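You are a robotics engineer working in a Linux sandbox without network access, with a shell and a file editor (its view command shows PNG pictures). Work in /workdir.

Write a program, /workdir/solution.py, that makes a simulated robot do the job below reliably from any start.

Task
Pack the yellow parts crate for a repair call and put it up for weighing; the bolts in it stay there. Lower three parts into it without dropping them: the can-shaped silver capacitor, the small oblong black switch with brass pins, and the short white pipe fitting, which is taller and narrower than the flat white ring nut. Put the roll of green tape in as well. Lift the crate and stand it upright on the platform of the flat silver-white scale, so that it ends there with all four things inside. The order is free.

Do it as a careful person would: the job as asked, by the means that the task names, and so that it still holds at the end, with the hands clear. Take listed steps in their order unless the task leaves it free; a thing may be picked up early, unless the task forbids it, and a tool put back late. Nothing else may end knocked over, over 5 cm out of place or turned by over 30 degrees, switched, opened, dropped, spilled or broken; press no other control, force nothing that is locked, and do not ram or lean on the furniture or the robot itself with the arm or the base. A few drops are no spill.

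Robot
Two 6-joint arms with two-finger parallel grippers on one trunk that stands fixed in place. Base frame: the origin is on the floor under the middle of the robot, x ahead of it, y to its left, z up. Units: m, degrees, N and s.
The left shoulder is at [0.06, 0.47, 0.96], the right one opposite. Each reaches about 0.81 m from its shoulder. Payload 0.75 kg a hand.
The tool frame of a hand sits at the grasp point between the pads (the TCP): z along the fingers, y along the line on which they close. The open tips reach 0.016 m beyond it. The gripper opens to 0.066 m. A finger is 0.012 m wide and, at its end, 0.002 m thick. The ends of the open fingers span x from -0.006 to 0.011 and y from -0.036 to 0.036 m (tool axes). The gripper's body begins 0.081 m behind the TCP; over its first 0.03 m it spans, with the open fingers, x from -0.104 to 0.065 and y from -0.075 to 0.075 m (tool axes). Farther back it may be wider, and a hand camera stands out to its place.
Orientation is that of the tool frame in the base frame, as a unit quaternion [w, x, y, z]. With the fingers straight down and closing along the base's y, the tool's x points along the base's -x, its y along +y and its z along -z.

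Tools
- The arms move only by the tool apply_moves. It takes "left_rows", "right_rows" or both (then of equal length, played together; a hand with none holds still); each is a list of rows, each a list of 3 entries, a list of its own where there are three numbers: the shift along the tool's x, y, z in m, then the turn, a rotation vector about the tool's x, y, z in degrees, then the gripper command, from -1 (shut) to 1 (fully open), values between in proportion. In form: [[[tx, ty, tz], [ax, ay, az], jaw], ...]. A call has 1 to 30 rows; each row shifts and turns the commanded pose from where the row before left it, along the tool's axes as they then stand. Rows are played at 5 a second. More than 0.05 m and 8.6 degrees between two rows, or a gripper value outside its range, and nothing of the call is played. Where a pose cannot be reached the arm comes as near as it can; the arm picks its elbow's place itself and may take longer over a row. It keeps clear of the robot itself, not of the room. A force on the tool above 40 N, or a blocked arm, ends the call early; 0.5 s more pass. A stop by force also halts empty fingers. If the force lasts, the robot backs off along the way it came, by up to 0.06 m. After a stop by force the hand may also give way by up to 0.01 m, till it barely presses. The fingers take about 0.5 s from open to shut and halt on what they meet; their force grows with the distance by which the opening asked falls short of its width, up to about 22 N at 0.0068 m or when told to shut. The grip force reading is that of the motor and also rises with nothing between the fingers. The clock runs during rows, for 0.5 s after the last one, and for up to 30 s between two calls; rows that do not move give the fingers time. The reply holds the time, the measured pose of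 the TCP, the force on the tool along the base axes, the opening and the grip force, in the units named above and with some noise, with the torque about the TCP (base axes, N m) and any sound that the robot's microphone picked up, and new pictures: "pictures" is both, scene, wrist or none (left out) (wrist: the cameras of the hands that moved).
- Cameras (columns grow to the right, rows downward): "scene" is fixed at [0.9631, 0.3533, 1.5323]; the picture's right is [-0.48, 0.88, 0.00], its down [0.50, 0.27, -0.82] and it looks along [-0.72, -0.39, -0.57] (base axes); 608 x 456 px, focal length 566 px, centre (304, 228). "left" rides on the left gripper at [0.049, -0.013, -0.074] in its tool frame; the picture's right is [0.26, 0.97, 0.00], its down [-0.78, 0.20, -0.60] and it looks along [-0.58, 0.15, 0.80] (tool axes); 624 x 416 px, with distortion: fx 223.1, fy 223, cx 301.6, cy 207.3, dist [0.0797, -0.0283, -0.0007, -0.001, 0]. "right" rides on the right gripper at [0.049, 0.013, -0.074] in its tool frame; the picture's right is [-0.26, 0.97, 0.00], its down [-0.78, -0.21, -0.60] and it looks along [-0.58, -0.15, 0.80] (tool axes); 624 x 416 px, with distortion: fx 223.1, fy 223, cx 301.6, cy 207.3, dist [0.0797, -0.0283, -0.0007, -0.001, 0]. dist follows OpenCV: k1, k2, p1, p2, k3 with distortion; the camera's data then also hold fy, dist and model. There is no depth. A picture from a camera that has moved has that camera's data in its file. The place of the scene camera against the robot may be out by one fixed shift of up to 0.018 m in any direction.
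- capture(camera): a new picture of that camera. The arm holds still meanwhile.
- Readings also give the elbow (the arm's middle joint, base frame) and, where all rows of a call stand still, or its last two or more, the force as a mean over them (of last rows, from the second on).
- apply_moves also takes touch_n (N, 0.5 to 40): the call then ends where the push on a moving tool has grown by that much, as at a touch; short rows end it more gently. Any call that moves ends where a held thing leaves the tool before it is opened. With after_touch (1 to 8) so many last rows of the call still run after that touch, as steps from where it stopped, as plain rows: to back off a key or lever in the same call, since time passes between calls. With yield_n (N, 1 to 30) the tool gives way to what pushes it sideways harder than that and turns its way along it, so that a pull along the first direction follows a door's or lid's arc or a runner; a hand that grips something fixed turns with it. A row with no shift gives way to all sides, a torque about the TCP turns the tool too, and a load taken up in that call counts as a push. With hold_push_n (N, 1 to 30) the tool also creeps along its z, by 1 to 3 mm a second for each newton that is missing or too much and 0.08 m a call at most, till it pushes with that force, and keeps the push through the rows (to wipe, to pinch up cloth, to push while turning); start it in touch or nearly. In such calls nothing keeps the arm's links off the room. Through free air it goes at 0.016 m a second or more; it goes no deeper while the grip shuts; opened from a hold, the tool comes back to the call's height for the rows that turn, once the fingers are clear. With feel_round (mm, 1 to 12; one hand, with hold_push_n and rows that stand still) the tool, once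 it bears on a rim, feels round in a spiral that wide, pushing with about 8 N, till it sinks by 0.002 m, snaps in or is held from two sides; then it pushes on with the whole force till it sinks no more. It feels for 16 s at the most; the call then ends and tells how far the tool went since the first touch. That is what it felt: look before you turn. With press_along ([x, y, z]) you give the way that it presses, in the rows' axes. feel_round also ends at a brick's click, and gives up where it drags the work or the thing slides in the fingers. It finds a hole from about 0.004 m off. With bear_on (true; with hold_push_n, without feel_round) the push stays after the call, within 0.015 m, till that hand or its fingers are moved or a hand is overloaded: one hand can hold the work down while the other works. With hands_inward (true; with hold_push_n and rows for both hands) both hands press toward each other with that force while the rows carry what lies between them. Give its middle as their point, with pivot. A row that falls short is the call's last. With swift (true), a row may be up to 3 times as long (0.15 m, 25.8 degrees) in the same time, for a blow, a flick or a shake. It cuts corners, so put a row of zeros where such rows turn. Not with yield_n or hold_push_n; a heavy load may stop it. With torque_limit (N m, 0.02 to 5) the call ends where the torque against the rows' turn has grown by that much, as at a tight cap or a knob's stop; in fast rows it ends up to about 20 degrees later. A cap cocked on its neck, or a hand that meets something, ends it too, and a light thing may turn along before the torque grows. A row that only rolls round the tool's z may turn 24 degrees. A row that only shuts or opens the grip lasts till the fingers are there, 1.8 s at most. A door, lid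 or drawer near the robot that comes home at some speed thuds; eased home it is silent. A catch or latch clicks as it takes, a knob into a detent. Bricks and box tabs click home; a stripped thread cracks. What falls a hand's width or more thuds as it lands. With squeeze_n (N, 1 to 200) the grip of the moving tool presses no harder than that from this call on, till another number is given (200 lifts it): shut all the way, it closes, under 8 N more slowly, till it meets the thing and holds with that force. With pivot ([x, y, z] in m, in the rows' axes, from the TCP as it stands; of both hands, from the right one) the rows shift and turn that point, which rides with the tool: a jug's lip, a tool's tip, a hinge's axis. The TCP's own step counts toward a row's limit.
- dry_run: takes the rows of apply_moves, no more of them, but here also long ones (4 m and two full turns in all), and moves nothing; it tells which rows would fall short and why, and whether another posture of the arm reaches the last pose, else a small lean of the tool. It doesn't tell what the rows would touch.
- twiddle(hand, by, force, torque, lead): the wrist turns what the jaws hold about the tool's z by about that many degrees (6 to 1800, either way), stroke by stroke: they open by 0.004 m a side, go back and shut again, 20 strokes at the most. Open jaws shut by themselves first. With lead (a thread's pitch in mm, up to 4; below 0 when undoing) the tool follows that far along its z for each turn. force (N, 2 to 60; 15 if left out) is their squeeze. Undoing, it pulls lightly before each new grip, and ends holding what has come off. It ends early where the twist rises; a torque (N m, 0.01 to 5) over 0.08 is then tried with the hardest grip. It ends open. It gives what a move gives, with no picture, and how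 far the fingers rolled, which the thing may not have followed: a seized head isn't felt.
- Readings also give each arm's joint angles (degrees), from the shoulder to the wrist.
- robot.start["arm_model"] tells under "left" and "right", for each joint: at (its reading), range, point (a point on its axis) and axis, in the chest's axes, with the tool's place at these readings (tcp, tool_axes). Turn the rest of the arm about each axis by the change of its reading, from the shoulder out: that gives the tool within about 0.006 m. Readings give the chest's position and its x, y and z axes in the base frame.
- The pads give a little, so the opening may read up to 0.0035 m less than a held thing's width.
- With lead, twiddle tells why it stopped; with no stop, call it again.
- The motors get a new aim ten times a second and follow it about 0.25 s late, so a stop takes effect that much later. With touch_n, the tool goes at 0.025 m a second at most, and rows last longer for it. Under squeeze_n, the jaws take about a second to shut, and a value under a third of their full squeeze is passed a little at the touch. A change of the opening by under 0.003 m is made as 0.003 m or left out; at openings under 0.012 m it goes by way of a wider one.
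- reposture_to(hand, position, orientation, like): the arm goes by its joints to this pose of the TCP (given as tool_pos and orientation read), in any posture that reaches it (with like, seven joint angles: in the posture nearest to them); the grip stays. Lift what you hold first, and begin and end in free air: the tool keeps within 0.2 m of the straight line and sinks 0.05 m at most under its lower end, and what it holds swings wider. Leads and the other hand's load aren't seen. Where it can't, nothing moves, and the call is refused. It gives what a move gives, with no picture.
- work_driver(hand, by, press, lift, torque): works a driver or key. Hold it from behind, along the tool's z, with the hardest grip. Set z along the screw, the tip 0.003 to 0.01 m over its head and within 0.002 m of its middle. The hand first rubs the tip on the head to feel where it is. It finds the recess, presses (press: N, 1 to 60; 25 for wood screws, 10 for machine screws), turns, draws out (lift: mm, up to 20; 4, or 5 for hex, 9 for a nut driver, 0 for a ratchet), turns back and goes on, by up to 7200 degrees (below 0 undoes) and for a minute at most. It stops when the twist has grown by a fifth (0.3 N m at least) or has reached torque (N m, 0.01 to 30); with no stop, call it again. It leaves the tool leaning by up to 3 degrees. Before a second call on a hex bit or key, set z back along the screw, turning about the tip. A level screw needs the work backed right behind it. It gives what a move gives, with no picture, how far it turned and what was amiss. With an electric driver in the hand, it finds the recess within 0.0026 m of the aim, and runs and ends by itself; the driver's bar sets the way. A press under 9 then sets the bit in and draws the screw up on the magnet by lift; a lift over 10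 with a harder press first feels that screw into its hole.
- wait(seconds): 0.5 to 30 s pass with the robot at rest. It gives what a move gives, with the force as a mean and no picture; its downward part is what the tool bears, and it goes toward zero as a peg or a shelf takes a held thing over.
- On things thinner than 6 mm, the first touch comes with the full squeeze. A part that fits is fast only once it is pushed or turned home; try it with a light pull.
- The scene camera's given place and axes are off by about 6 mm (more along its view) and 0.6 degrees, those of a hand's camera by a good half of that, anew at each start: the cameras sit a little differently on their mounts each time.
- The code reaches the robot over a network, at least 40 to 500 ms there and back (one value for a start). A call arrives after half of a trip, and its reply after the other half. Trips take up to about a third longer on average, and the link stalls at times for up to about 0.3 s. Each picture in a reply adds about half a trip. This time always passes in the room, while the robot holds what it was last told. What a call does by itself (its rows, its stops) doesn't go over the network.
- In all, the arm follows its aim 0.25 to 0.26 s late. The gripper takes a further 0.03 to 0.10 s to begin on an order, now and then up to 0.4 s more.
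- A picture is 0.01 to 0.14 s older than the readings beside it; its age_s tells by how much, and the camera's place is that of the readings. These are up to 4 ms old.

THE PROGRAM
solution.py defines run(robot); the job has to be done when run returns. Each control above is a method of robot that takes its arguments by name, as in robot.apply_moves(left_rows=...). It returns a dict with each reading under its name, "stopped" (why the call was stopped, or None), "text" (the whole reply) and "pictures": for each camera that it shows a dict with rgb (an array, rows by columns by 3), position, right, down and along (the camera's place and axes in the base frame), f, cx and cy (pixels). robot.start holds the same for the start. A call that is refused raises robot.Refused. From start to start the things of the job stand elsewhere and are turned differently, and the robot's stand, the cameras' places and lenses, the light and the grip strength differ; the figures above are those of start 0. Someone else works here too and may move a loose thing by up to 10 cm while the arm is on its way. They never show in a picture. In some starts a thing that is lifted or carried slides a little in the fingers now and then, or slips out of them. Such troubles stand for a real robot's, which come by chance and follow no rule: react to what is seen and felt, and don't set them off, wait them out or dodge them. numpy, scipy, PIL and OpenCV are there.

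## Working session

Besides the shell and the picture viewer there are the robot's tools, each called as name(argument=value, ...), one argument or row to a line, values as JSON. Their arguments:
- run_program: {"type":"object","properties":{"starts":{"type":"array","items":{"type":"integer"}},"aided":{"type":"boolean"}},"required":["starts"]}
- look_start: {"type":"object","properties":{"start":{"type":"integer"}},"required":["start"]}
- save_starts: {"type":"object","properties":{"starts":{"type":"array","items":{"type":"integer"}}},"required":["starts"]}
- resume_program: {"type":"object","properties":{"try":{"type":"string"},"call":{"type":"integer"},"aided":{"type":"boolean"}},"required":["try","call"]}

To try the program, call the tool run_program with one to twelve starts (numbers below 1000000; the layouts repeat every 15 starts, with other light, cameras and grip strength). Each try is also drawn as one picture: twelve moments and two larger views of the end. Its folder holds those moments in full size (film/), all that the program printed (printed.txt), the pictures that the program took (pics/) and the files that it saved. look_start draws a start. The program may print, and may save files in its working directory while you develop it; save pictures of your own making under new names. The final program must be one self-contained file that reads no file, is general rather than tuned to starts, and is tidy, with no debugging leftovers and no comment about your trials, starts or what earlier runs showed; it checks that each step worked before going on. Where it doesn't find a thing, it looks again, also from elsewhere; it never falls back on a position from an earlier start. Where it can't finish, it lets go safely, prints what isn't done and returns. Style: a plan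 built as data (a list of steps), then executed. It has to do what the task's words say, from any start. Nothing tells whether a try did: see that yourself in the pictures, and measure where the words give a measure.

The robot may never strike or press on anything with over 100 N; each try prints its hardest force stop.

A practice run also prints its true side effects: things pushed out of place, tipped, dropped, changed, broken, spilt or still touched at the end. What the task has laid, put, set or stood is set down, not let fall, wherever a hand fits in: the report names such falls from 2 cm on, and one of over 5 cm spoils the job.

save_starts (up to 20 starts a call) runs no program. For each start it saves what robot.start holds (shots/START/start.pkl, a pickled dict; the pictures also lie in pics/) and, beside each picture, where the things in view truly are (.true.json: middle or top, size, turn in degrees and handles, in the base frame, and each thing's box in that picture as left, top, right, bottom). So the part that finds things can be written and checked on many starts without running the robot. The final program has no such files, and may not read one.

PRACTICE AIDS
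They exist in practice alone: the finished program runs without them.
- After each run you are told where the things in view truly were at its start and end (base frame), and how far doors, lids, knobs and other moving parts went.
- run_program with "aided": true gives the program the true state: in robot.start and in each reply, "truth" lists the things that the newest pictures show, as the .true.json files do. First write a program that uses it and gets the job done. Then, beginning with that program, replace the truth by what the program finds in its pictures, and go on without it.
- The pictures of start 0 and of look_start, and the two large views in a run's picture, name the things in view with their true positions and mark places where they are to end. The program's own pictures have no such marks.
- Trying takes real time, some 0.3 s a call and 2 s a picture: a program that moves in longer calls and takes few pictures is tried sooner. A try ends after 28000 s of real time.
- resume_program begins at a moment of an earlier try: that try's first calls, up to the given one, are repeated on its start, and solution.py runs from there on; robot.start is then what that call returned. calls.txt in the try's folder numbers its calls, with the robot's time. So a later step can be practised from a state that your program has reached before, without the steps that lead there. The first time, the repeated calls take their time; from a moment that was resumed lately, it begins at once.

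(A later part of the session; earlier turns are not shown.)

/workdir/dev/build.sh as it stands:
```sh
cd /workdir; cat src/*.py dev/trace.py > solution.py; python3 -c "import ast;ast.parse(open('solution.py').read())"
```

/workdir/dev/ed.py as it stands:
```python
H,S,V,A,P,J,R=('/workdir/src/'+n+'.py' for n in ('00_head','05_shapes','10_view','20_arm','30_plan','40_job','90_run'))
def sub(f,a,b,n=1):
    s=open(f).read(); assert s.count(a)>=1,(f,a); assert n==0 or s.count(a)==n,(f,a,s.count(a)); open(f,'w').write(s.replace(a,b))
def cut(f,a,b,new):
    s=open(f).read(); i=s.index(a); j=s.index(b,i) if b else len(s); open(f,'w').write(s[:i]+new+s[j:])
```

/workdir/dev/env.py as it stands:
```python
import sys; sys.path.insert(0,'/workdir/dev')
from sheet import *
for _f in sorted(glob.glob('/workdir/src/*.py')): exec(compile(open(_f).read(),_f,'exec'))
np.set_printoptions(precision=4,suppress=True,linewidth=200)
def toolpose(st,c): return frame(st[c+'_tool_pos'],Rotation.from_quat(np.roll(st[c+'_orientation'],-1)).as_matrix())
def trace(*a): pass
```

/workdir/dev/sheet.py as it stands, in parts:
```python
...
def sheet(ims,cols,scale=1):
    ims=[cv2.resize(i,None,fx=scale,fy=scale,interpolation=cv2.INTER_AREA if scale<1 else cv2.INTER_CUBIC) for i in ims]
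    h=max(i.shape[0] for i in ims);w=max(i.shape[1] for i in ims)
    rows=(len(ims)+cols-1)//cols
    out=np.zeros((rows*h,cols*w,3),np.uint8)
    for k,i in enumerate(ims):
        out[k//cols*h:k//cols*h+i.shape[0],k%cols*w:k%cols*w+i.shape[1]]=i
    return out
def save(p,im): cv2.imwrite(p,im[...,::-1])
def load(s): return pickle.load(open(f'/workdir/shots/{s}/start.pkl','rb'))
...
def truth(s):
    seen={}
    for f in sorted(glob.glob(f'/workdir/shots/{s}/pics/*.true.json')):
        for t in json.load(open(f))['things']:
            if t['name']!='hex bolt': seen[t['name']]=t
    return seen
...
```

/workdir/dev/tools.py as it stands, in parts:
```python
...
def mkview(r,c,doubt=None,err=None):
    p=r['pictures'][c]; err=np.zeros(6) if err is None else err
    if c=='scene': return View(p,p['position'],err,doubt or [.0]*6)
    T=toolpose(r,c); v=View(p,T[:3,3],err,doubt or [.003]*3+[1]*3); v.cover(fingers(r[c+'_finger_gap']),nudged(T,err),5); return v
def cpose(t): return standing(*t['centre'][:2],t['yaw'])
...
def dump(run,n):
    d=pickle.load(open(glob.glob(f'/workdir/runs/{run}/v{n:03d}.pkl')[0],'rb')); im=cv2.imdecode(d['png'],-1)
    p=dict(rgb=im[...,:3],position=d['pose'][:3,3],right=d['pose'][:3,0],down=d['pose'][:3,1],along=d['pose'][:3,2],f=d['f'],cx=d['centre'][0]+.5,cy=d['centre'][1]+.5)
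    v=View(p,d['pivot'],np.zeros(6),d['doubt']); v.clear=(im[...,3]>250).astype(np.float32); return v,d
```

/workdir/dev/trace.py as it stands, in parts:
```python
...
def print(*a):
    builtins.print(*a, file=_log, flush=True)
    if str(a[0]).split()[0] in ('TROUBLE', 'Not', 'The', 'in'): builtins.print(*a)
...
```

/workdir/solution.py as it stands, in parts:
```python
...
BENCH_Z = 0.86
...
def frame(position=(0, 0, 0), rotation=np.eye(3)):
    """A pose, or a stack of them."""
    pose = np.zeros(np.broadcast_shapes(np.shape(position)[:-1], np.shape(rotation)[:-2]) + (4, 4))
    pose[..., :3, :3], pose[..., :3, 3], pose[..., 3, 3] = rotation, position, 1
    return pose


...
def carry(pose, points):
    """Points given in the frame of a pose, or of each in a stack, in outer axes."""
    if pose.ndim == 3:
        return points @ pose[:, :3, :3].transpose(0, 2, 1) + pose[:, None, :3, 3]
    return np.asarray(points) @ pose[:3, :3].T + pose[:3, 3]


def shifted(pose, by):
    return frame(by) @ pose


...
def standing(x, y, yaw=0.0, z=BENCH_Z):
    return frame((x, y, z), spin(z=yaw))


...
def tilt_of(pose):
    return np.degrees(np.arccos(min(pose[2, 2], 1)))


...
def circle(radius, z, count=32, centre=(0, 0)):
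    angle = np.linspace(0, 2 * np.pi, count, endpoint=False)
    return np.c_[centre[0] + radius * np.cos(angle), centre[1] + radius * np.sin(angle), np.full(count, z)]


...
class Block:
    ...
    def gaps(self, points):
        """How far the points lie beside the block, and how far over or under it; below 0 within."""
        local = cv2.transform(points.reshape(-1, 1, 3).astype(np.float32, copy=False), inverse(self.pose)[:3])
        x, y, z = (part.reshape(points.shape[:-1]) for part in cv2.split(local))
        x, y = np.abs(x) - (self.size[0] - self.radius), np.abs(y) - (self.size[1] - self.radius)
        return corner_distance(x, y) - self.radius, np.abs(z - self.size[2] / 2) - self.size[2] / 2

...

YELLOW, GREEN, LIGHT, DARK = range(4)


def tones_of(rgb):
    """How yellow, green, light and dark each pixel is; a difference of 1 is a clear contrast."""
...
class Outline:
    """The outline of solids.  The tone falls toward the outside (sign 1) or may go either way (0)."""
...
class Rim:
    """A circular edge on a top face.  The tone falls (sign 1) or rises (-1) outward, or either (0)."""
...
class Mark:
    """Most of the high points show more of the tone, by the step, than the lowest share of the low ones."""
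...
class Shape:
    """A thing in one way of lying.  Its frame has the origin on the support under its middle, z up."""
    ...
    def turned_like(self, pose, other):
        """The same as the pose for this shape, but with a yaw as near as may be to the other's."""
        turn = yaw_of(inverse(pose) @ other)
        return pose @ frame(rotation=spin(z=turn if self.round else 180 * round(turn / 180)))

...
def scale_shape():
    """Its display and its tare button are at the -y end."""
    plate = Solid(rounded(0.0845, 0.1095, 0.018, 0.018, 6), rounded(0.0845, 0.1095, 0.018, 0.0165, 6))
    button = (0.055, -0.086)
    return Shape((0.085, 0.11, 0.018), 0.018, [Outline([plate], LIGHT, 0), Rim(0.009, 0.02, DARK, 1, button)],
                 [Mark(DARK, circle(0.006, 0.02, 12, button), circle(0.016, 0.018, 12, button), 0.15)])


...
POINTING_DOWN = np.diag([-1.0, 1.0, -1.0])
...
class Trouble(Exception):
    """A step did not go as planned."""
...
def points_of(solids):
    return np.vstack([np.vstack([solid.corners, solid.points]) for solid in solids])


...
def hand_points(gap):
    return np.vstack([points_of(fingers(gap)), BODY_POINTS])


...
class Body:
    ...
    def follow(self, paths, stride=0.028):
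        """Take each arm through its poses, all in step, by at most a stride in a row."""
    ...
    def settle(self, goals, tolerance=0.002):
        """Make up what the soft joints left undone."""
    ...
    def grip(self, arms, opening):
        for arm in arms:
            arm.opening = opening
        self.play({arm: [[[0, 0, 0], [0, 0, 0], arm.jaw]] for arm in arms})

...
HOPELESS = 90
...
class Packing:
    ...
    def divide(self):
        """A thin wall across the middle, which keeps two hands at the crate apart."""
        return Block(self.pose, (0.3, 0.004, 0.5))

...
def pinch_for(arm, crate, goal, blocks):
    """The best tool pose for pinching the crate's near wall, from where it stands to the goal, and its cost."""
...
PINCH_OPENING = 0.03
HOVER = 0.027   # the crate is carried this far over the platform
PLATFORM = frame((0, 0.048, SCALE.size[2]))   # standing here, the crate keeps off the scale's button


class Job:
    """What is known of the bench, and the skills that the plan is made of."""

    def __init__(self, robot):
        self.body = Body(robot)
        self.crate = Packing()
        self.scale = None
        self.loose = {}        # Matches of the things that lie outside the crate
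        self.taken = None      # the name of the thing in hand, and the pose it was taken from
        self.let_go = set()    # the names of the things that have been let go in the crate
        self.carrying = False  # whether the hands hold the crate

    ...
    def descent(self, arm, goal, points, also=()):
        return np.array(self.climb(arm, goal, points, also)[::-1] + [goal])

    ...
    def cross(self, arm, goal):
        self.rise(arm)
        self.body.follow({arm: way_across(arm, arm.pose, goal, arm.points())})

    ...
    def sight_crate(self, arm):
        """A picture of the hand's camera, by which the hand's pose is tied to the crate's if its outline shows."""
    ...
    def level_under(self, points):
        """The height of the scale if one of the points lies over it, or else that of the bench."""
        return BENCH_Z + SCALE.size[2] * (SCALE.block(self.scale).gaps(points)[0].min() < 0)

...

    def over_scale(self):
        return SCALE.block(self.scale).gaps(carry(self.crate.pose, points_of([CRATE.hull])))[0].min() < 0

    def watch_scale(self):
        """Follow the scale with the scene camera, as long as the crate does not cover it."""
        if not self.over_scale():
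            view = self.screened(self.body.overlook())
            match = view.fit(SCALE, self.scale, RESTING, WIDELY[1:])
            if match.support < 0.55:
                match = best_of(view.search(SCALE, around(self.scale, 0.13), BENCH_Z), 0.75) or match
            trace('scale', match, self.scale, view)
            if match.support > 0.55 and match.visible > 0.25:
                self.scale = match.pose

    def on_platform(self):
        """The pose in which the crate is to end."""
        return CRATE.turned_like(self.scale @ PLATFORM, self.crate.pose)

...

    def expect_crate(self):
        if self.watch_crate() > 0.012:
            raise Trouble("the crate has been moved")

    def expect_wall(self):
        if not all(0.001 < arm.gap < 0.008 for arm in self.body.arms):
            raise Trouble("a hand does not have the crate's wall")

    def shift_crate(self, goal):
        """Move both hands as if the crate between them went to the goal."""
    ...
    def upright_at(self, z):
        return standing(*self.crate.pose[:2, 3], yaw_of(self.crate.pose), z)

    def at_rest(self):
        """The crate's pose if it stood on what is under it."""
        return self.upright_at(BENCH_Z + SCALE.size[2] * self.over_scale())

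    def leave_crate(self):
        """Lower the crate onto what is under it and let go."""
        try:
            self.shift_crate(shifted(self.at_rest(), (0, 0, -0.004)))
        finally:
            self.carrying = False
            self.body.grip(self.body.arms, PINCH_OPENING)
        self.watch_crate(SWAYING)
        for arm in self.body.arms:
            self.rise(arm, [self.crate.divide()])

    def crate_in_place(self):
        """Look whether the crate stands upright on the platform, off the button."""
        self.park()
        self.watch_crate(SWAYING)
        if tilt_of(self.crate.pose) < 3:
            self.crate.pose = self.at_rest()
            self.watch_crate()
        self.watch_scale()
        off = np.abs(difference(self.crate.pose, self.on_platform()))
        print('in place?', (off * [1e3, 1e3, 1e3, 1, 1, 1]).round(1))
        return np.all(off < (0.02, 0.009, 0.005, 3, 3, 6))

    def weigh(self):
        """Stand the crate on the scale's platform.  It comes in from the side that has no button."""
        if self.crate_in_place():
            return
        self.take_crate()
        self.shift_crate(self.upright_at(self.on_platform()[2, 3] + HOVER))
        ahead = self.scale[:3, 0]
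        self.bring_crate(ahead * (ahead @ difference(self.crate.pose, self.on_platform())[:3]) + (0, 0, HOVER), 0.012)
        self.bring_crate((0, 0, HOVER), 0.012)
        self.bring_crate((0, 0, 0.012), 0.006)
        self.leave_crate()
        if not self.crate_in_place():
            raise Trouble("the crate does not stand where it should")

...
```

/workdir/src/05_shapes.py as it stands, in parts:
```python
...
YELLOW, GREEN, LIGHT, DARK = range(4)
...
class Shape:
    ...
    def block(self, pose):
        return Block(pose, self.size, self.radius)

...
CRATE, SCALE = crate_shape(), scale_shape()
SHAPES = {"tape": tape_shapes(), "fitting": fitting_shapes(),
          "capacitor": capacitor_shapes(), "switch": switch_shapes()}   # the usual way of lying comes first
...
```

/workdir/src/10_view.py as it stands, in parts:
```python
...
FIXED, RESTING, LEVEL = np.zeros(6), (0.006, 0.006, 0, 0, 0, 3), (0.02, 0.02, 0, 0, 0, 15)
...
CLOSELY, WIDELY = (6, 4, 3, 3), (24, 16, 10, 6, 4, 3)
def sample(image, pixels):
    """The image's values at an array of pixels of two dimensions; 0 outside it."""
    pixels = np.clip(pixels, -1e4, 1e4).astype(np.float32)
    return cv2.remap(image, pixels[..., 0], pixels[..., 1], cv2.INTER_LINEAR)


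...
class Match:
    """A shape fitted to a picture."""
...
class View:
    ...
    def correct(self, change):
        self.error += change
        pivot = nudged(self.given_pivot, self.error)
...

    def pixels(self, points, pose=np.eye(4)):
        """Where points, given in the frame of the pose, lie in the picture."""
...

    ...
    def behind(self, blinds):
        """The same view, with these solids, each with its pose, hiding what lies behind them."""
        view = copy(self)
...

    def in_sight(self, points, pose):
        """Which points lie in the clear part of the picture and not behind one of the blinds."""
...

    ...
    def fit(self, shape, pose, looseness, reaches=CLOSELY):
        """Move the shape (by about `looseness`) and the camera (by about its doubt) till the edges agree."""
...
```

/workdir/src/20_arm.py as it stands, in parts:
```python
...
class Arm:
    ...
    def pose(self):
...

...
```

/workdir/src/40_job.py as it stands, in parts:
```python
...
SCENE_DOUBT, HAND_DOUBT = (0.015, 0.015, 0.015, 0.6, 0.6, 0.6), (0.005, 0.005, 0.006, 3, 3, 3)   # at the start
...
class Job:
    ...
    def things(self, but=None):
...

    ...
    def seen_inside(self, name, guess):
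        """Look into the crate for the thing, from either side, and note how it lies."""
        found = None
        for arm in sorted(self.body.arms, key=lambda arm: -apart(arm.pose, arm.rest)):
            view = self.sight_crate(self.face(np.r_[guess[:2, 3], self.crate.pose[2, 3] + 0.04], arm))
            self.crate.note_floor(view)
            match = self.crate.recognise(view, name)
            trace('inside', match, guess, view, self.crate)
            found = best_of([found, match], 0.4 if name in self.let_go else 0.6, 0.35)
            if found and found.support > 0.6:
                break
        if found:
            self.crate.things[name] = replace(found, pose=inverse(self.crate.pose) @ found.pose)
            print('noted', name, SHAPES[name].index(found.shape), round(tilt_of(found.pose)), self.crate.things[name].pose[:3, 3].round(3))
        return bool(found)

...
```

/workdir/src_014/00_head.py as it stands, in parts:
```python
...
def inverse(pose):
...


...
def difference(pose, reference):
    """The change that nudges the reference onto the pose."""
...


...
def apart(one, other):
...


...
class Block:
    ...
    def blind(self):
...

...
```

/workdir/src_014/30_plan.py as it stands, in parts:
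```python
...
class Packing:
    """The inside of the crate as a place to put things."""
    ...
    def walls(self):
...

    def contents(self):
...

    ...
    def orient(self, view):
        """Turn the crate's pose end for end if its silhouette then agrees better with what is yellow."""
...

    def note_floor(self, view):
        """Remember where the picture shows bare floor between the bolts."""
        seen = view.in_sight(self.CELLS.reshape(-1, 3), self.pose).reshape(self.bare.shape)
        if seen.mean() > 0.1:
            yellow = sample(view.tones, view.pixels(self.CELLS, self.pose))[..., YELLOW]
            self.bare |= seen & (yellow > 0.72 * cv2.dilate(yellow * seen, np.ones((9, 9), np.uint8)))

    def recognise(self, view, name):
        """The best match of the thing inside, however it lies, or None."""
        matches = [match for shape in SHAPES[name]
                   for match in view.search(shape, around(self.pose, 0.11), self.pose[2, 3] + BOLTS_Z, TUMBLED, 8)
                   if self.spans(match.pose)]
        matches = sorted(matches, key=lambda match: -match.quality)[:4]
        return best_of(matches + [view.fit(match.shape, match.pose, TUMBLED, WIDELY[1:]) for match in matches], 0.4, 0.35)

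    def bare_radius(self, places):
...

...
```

```bash
cd /workdir/dev && export OPENBLAS_NUM_THREADS=1 && cat > t32.py <<'EOF'
from tools import *
K=np.array([1e3,1e3,1e3,1,1,1])
def variant(rgb,mode):
    red, green, blue = np.moveaxis(np.maximum(cv2.GaussianBlur(rgb,(0,0),.6), 0), -1, 0)
    glare=np.clip((np.minimum(red,green)-225)/25,0,1); y0=(np.minimum(red, 1.15 * green) - blue) / 50
    if mode==0: return y0
    y=np.minimum(y0*(1+3*glare),2)
    if mode==2: y=np.maximum(y,y0)
    if mode==3: y=np.minimum(y0*(1+3*glare),3)
    y=y.astype(np.float32)
    return y+glare*(cv2.morphologyEx(y,cv2.MORPH_CLOSE,np.ones((15,15),np.uint8))-y)
if sys.argv[1]=='scene':
    rows=[]
    for s in range(60):
        st=load(s); tr=truth(s); T=cpose(tr['parts bin']); S=cpose(tr['kitchen scale']); row=[]
        for mode in range(4):
            v=mkview(st,'scene',list(SCENE_DOUBT)); v.tones[...,YELLOW]=variant(v.rgb,mode)
            t=v.fit(CRATE,T,FIXED,(40,*WIDELY)); v.correct(t.correction); v.doubt=FIXED
            P=Packing(); P.pose=T; P.orient(v); ok=apart(P.pose,T)<1e-6 and P.pose[0,0]*T[0,0]>0
            v=v.behind([w.blind() for w in P.walls()])
            m=v.fit(SCALE,S,RESTING,WIDELY[2:])
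            row.append([t.support,ok,*(difference(m.pose,S)*K)[[0,1,5]],*(t.correction*K)[:3]@v.pose[:3,2:3]])
        rows.append(row)
    A=np.array(rows); print('mean\n',A.mean(0).round(2),'\nsd\n',A.std(0).round(2),'\nmin',A[:,:,0].min(0))
else:
    res={}
    for r in sorted(glob.glob('/workdir/runs/01[34]_*')):
        r=r.split('/')[-1]
        for l in open(f'/workdir/runs/{r}/log.txt'):
            w=l.split()
            if len(w)>2 and w[0].isdigit() and w[1] in('first','crate'):
                v,d=dump(r,int(w[0])); row=[]
                for mode in range(4):
                    v.tones[...,YELLOW]=variant(v.rgb,mode)
                    m=v.fit(CRATE,d['expected'],LEVEL if w[1]=='first' else FIXED,(40,*WIDELY))
                    row.append([m.support,m.visible,*(m.correction*K)])
                res[(r,int(w[0]),w[1])]=np.array(row)
    np.set_printoptions(precision=2)
    for t in ('first','crate'):
        A=np.array([v for k,v in res.items() if k[2]==t]); print(t,len(A),'mean',A[:,:,0].mean(0),'q10',np.quantile(A[:,:,0],.1,axis=0),'min',A[:,:,0].min(0),'rms c',np.sqrt((A[:,:,2:5]**2).sum(2).mean(0)),'cz',A[:,:,4].mean(0))
    for k,v in res.items():
        if v[1:,0].min()<.65 or np.ptp(v[1:,2:5],axis=0).max()>4: print(k[0][4:],k[1],k[2],v[:,0],*[x[2:5].round() for x in v])
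EOF
python3 t32.py scene > o1.txt 2>&1 & python3 t32.py wrist > o2.txt 2>&1; wait; cat o1.txt o2.txt
```

```text
mean
 [[ 0.96  1.    1.43 -0.16 -0.01 -3.41]
 [ 0.97  1.    0.45 -0.08 -0.    1.72]
 [ 0.97  1.    1.31 -0.15 -0.01 -2.74]
 [ 0.97  1.    1.4  -0.14 -0.01 -3.59]] 
sd
 [[0.04 0.   0.99 1.34 0.26 9.5 ]
 [0.04 0.   1.14 1.69 0.26 9.38]
 [0.03 0.   1.04 1.43 0.25 9.1 ]
 [0.03 0.   1.05 1.41 0.24 8.67]] 
min [0.8191 0.8174 0.8224 0.8273]
first 24 mean [0.82 0.89 0.85 0.87] q10 [0.65 0.76 0.61 0.66] min [0.58 0.64 0.49 0.51] rms c [3.76 2.42 2.67 2.32] cz [ 1.5  -0.62 -0.09 -0.17]
crate 129 mean [0.87 0.92 0.91 0.91] q10 [0.75 0.78 0.77 0.76] min [0.46 0.6  0.6  0.56] rms c [6.8  6.5  6.79 6.64] cz [-0.27 -2.16 -1.5  -1.32]
start17 5 first [0.64 0.64 0.56 0.62] [-0.  0.  4.] [-0.  0.  1.] [-0.  0.  2.] [0. 0. 2.]
start17 46 crate [0.7  0.82 0.79 0.74] [-4.  9. 13.] [ 2.  0. -3.] [ 2.  8. 16.] [ 0.  8. 14.]
start4 49 crate [0.67 0.7  0.65 0.65] [-10.   7.  15.] [ 1. -1.  2.] [ 1. -1.  2.] [ 0.  3. 10.]
start13 33 crate [0.64 0.62 0.62 0.69] [-1. -2. -2.] [-2. -1. -3.] [-1. -1. -3.] [-3. -1. -3.]
start13 41 crate [0.65 0.76 0.77 0.57] [ 2.  6. -3.] [ 6.  4. -6.] [ 6.  3. -5.] [-2.  6.  4.]
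start13 47 crate [0.9  0.77 0.88 0.78] [1. 4. 8.] [ 2. -1. -3.] [1. 5. 7.] [4. 7. 6.]
start14 4 first [0.69 0.75 0.59 0.6 ] [-0. -0.  3.] [ 0. -0.  1.] [-0. -0.  1.] [-0. -0.  1.]
start14 50 crate [0.95 0.96 0.95 0.95] [ 5. -2.  0.] [ 1. -6. -2.] [ 5. -2.  0.] [ 5. -2.  0.]
start20 5 first [0.58 0.64 0.49 0.51] [ 0.  0. -1.] [-0.  0. -3.] [ 0.  0. -3.] [ 0.  0. -3.]
start22 4 first [0.59 0.99 0.65 0.99] [0. 0. 8.] [ 1.  1. -1.] [0. 0. 7.] [ 1.  1. -0.]
start22 24 crate [0.78 1.   0.64 0.99] [-3. -9. 11.] [  2. -11.  -0.] [-6. -9. 12.] [  2. -12.   0.]
start24 54 crate [0.92 0.92 0.92 0.56] [ 1. -2. -9.] [ 0. -1. -9.] [ 0. -1. -9.] [ 1.  6. -2.]
start27 21 crate [1.   0.97 1.   1.  ] [  1.   5. -17.] [  0.   0. -19.] [  1.  -8. -19.] [  1.  -8. -19.]
start27 24 crate [0.86 0.96 0.97 0.96] [ 1.  3. -1.] [-0.  0. -3.] [  0. -11.  -4.] [-0.  0. -2.]
start27 52 crate [0.59 0.6  0.6  0.61] [  2. -10.  -5.] [ 1. -9. -6.] [ 2. -9. -6.] [ 2. -9. -6.]
```

```bash
cd /workdir/dev && export OPENBLAS_NUM_THREADS=1 && cat > t33.py <<'EOF'
from tools import *
ims=[]
for r in sorted(glob.glob('/workdir/runs/01[34]_*')):
    r=r.split('/')[-1]; v,d=dump(r,4); P=Packing(); m=v.fit(CRATE,d['found'],LEVEL,(40,*WIDELY)); v.correct(m.correction); P.pose=m.pose
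    v=v.behind([w.blind() for w in P.walls()])
    seen=v.in_sight(P.CELLS.reshape(-1,3),P.pose).reshape(P.bare.shape); px=v.pixels(P.CELLS,P.pose)
    rgb=sample(v.rgb,px); sm=sample(cv2.GaussianBlur(v.rgb,(0,0),.6),px)
    y=sample(v.tones,px)[...,YELLOW]; g=sm[...,1]; k=np.ones((9,9),np.uint8)
    y0=(np.minimum(sm[...,0],1.15*g)-sm[...,2])
    b=[y0>.72*cv2.dilate(y0*seen,k), y>.72*cv2.dilate(y*seen,k), g>.88*cv2.dilate(g*seen,k), g>.85*cv2.dilate(g*seen,k)]
    col=[rgb.clip(0,255).astype(np.uint8)]+[np.dstack([(x&seen)*155+100*seen]*3).astype(np.uint8) for x in b]
    ims.append(cv2.resize(np.hstack(col),None,fx=1.5,fy=1.5,interpolation=cv2.INTER_NEAREST))
save('a.png',sheet(ims,2,1))
EOF
python3 t33.py
```

```text
(no output)
```

View /workdir/dev/a.png

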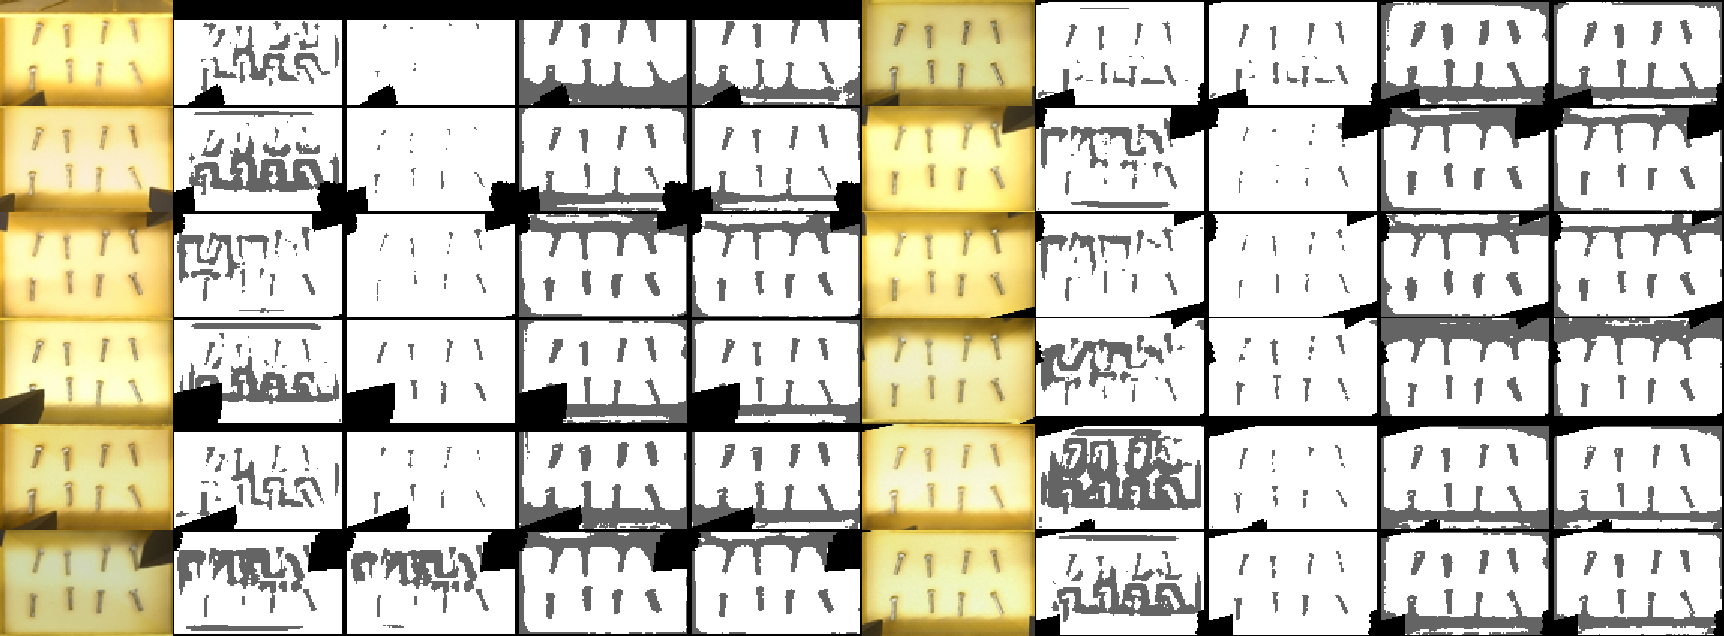

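```bash
cd /workdir/dev && export OPENBLAS_NUM_THREADS=1 && cat > e2.py <<'EOF'
from ed import *
cut(P,'    def note_floor','    def recognise','''    def note_floor(self, view):
        """Remember where the picture shows bare floor; the bolts show as narrow dark spots."""
        view = view.behind([block.blind() for block in self.contents()])
        seen = view.in_sight(self.CELLS.reshape(-1, 3), self.pose).reshape(self.bare.shape)
        green = sample(view.rgb, view.pixels(self.CELLS, self.pose))[..., 1]
        self.bare[seen] = (green > 0.88 * cv2.morphologyEx(green, cv2.MORPH_CLOSE, np.ones((9, 9), np.uint8)))[seen]

''')
sub(J,'''            self.crate.note_floor(view)
            match = self.crate.recognise''','''            match = self.crate.recognise''')
sub(J,'''            print('noted', name''','''            self.crate.note_floor(view)
            print('noted', name''')
EOF
python3 e2.py && cat > t33.py <<'EOF'
from tools import *
ims=[]
for r in sorted(glob.glob('/workdir/runs/01[34]_*')):
    r=r.split('/')[-1]; P=Packing(); col=[]
    ls=[l.split() for l in open(f'/workdir/runs/{r}/log.txt')]
    ns=[int(w[0]) for w in ls if len(w)>2 and w[0].isdigit() and w[1]=='inside']
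    for n in [4,5]+ns[:2]:
        v,d=dump(r,n)
        if n<6:
            m=v.fit(CRATE,d['found'],LEVEL,(40,*WIDELY)); v.correct(m.correction); P.pose=m.pose
        else:
            P.pose=d['crate']; nm='switch' if n==ns[0] else 'tape'
            if d['found'] is not None: P.things[nm]=Match(SHAPES[nm][0],inverse(P.pose)@d['found'])
        v=v.behind([w.blind() for w in P.walls()]); P.note_floor(v)
        if n in(4,ns[1]): col.append(sample(v.rgb,v.pixels(P.CELLS,P.pose)).clip(0,255).astype(np.uint8))
        rad=P.bare_radius(P.CELLS.reshape(-1,3)[:,:2]).reshape(P.bare.shape)
        im=np.dstack([P.bare*255]*3).astype(np.uint8); im[rad>.0185]=(0,200,0); im[rad>.0225]=(0,0,255); col.append(im)
    ims.append(cv2.resize(np.hstack(col),None,fx=1.4,fy=1.4,interpolation=cv2.INTER_NEAREST))
save('a.png',sheet(ims,2,1))
EOF
python3 t33.py
```

```text
(no output)
```

View /workdir/dev/a.png

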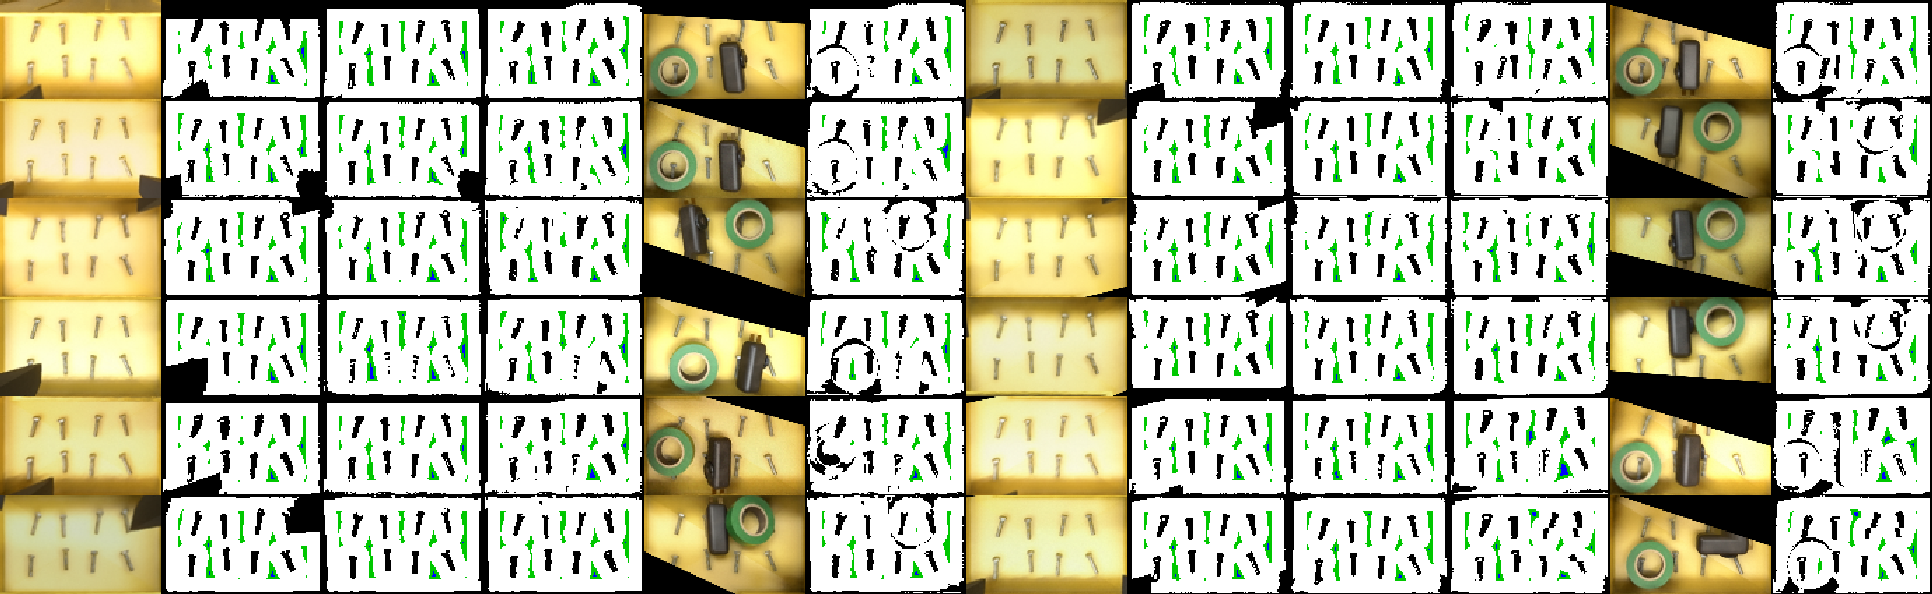

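```bash
cd /workdir/dev && export OPENBLAS_NUM_THREADS=1 && cat > e3.py <<'EOF'
from ed import *
sub(S,'''    button = (0.055, -0.086)
    return Shape((0.085, 0.11, 0.018), 0.018, [Outline([plate], LIGHT, 0), Rim(0.009, 0.02, DARK, 1, button)],
                 [Mark(DARK, circle(0.006, 0.02, 12, button), circle(0.016, 0.018, 12, button), 0.15)])
''','''    button = Rim(BUTTON_RADIUS, BUTTON[2], DARK, 1, BUTTON[:2])
    return Shape((0.085, 0.11, 0.018), 0.018, [Outline([plate], LIGHT, 0), button],
                 [Mark(DARK, circle(0.006, 0.02, 12, BUTTON), circle(0.016, 0.018, 12, BUTTON), 0.15)])
''')
sub(S,'''YELLOW, GREEN, LIGHT, DARK = range(4)
''','''YELLOW, GREEN, LIGHT, DARK = range(4)
PLATFORM = frame((0, 0.018, 0.018))   # its middle, in the scale's frame
BUTTON, BUTTON_RADIUS = np.array([0.055, -0.086, 0.02]), 0.009
''')
cut(J,'PLATFORM = frame','\n\nclass Job','''STANDS = [standing(-0.018, 0.005, -10, 0), standing(0, 0.03, 0, 0)]   # on the platform; both keep off the button
''')
sub(J,'''        self.scale = None
''','''        self.scale = None
        self.stand = None      # how the crate is to stand on the platform
''')
cut(J,'    def on_platform','    def expect_crate','''    def on_platform(self, stand=None):
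        """The pose in which the crate is to end."""
        return CRATE.turned_like(self.scale @ PLATFORM @ (self.stand if stand is None else stand), self.crate.pose)

    def choose_pinches(self):
        """The crate's stand, as central as the reach allows, and the tool pose for each hand."""
        options, blocks = [], [*self.things(), self.crate.divide()]
        for stand in STANDS:
            poses, costs = zip(*(pinch_for(arm, self.crate, self.on_platform(stand), blocks) for arm in self.body.arms))
            options.append((max(costs) + 300 * np.linalg.norm(stand[:3, 3]), stand, poses))
        cost, stand, poses = min(options, key=lambda option: option[0])
        print('pinch', round(cost, 1), stand[:2, 3], [((inverse(self.crate.pose) @ grasp)[1, 3].round(3), round(tilt_of(grasp @ frame(rotation=POINTING_DOWN)))) for grasp in poses])
        if cost > 2 * HOPELESS:
            raise Trouble("the hands do not get at the crate")
        return stand, poses

    def take_crate(self):
        """Pinch the crate's near wall with both hands."""
        self.stand, pinches = self.choose_pinches()
        paths = {}
        for arm, pinch in zip(self.body.arms, pinches):
            path = self.descent(arm, pinch, hand_points(PINCH_OPENING), [self.crate.divide()])
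            paths[arm] = inverse(self.crate.pose) @ path
            arm.opening = arm.release = PINCH_OPENING
            self.cross(arm, path[0])
        self.expect_crate()
        for arm in self.body.arms:
            self.sight_crate(arm)
        for arm, path in paths.items():
            self.body.follow({arm: self.crate.pose @ path}, 0.01)
        self.body.settle({arm: self.crate.pose @ path[-1] for arm, path in paths.items()})
        self.expect_crate()
        self.carrying = True
        self.body.grip(self.body.arms, 0)
        print('gaps', [arm.gap for arm in self.body.arms])
        self.expect_wall()

''')
cut(J,'    def over_scale','    def watch_scale','''    def level_under_crate(self):
        return self.level_under(carry(self.crate.pose, points_of([CRATE.hull])))

''')
sub(J,'        if not self.over_scale():','        if self.level_under_crate() == BENCH_Z:')
cut(J,'    def at_rest','    def leave_crate','')
sub(J,'self.shift_crate(shifted(self.at_rest(), (0, 0, -0.004)))','self.shift_crate(self.upright_at(self.level_under_crate() - 0.004))')
sub(J,'self.crate.pose = self.at_rest()','self.crate.pose = self.upright_at(self.level_under_crate())')
cut(J,'        off = np.abs(difference(self.crate.pose, self.on_platform()))','    def weigh','''        seen = inverse(self.scale) @ self.crate.pose
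        print('in place?', (difference(seen, PLATFORM) * [1e3, 1e3, 1e3, 1, 1, 1]).round(1), (1000 * (CRATE.block(seen).gaps(BUTTON)[0] - BUTTON_RADIUS)).round(1))
        return tilt_of(seen) < 3 and apart(seen, PLATFORM) < 0.04 and CRATE.block(seen).gaps(BUTTON)[0] > BUTTON_RADIUS

''')
EOF
python3 e3.py && sh build.sh && python3 -m pyflakes /workdir/solution.py; grep -n "over_scale\|at_rest" /workdir/src/*.py
```

```text
python3.13: No module named pyflakes
```

```bash
cd /workdir/dev && python3 -c "
from ed import *
sub(J,'self.crate.pose = self.upright_at(self.level_under_crate())','self.crate.pose = self.upright_at(self.level_under(self.crate.pose[:3, 3]))')
" && sh build.sh
```

```text
(no output)
```

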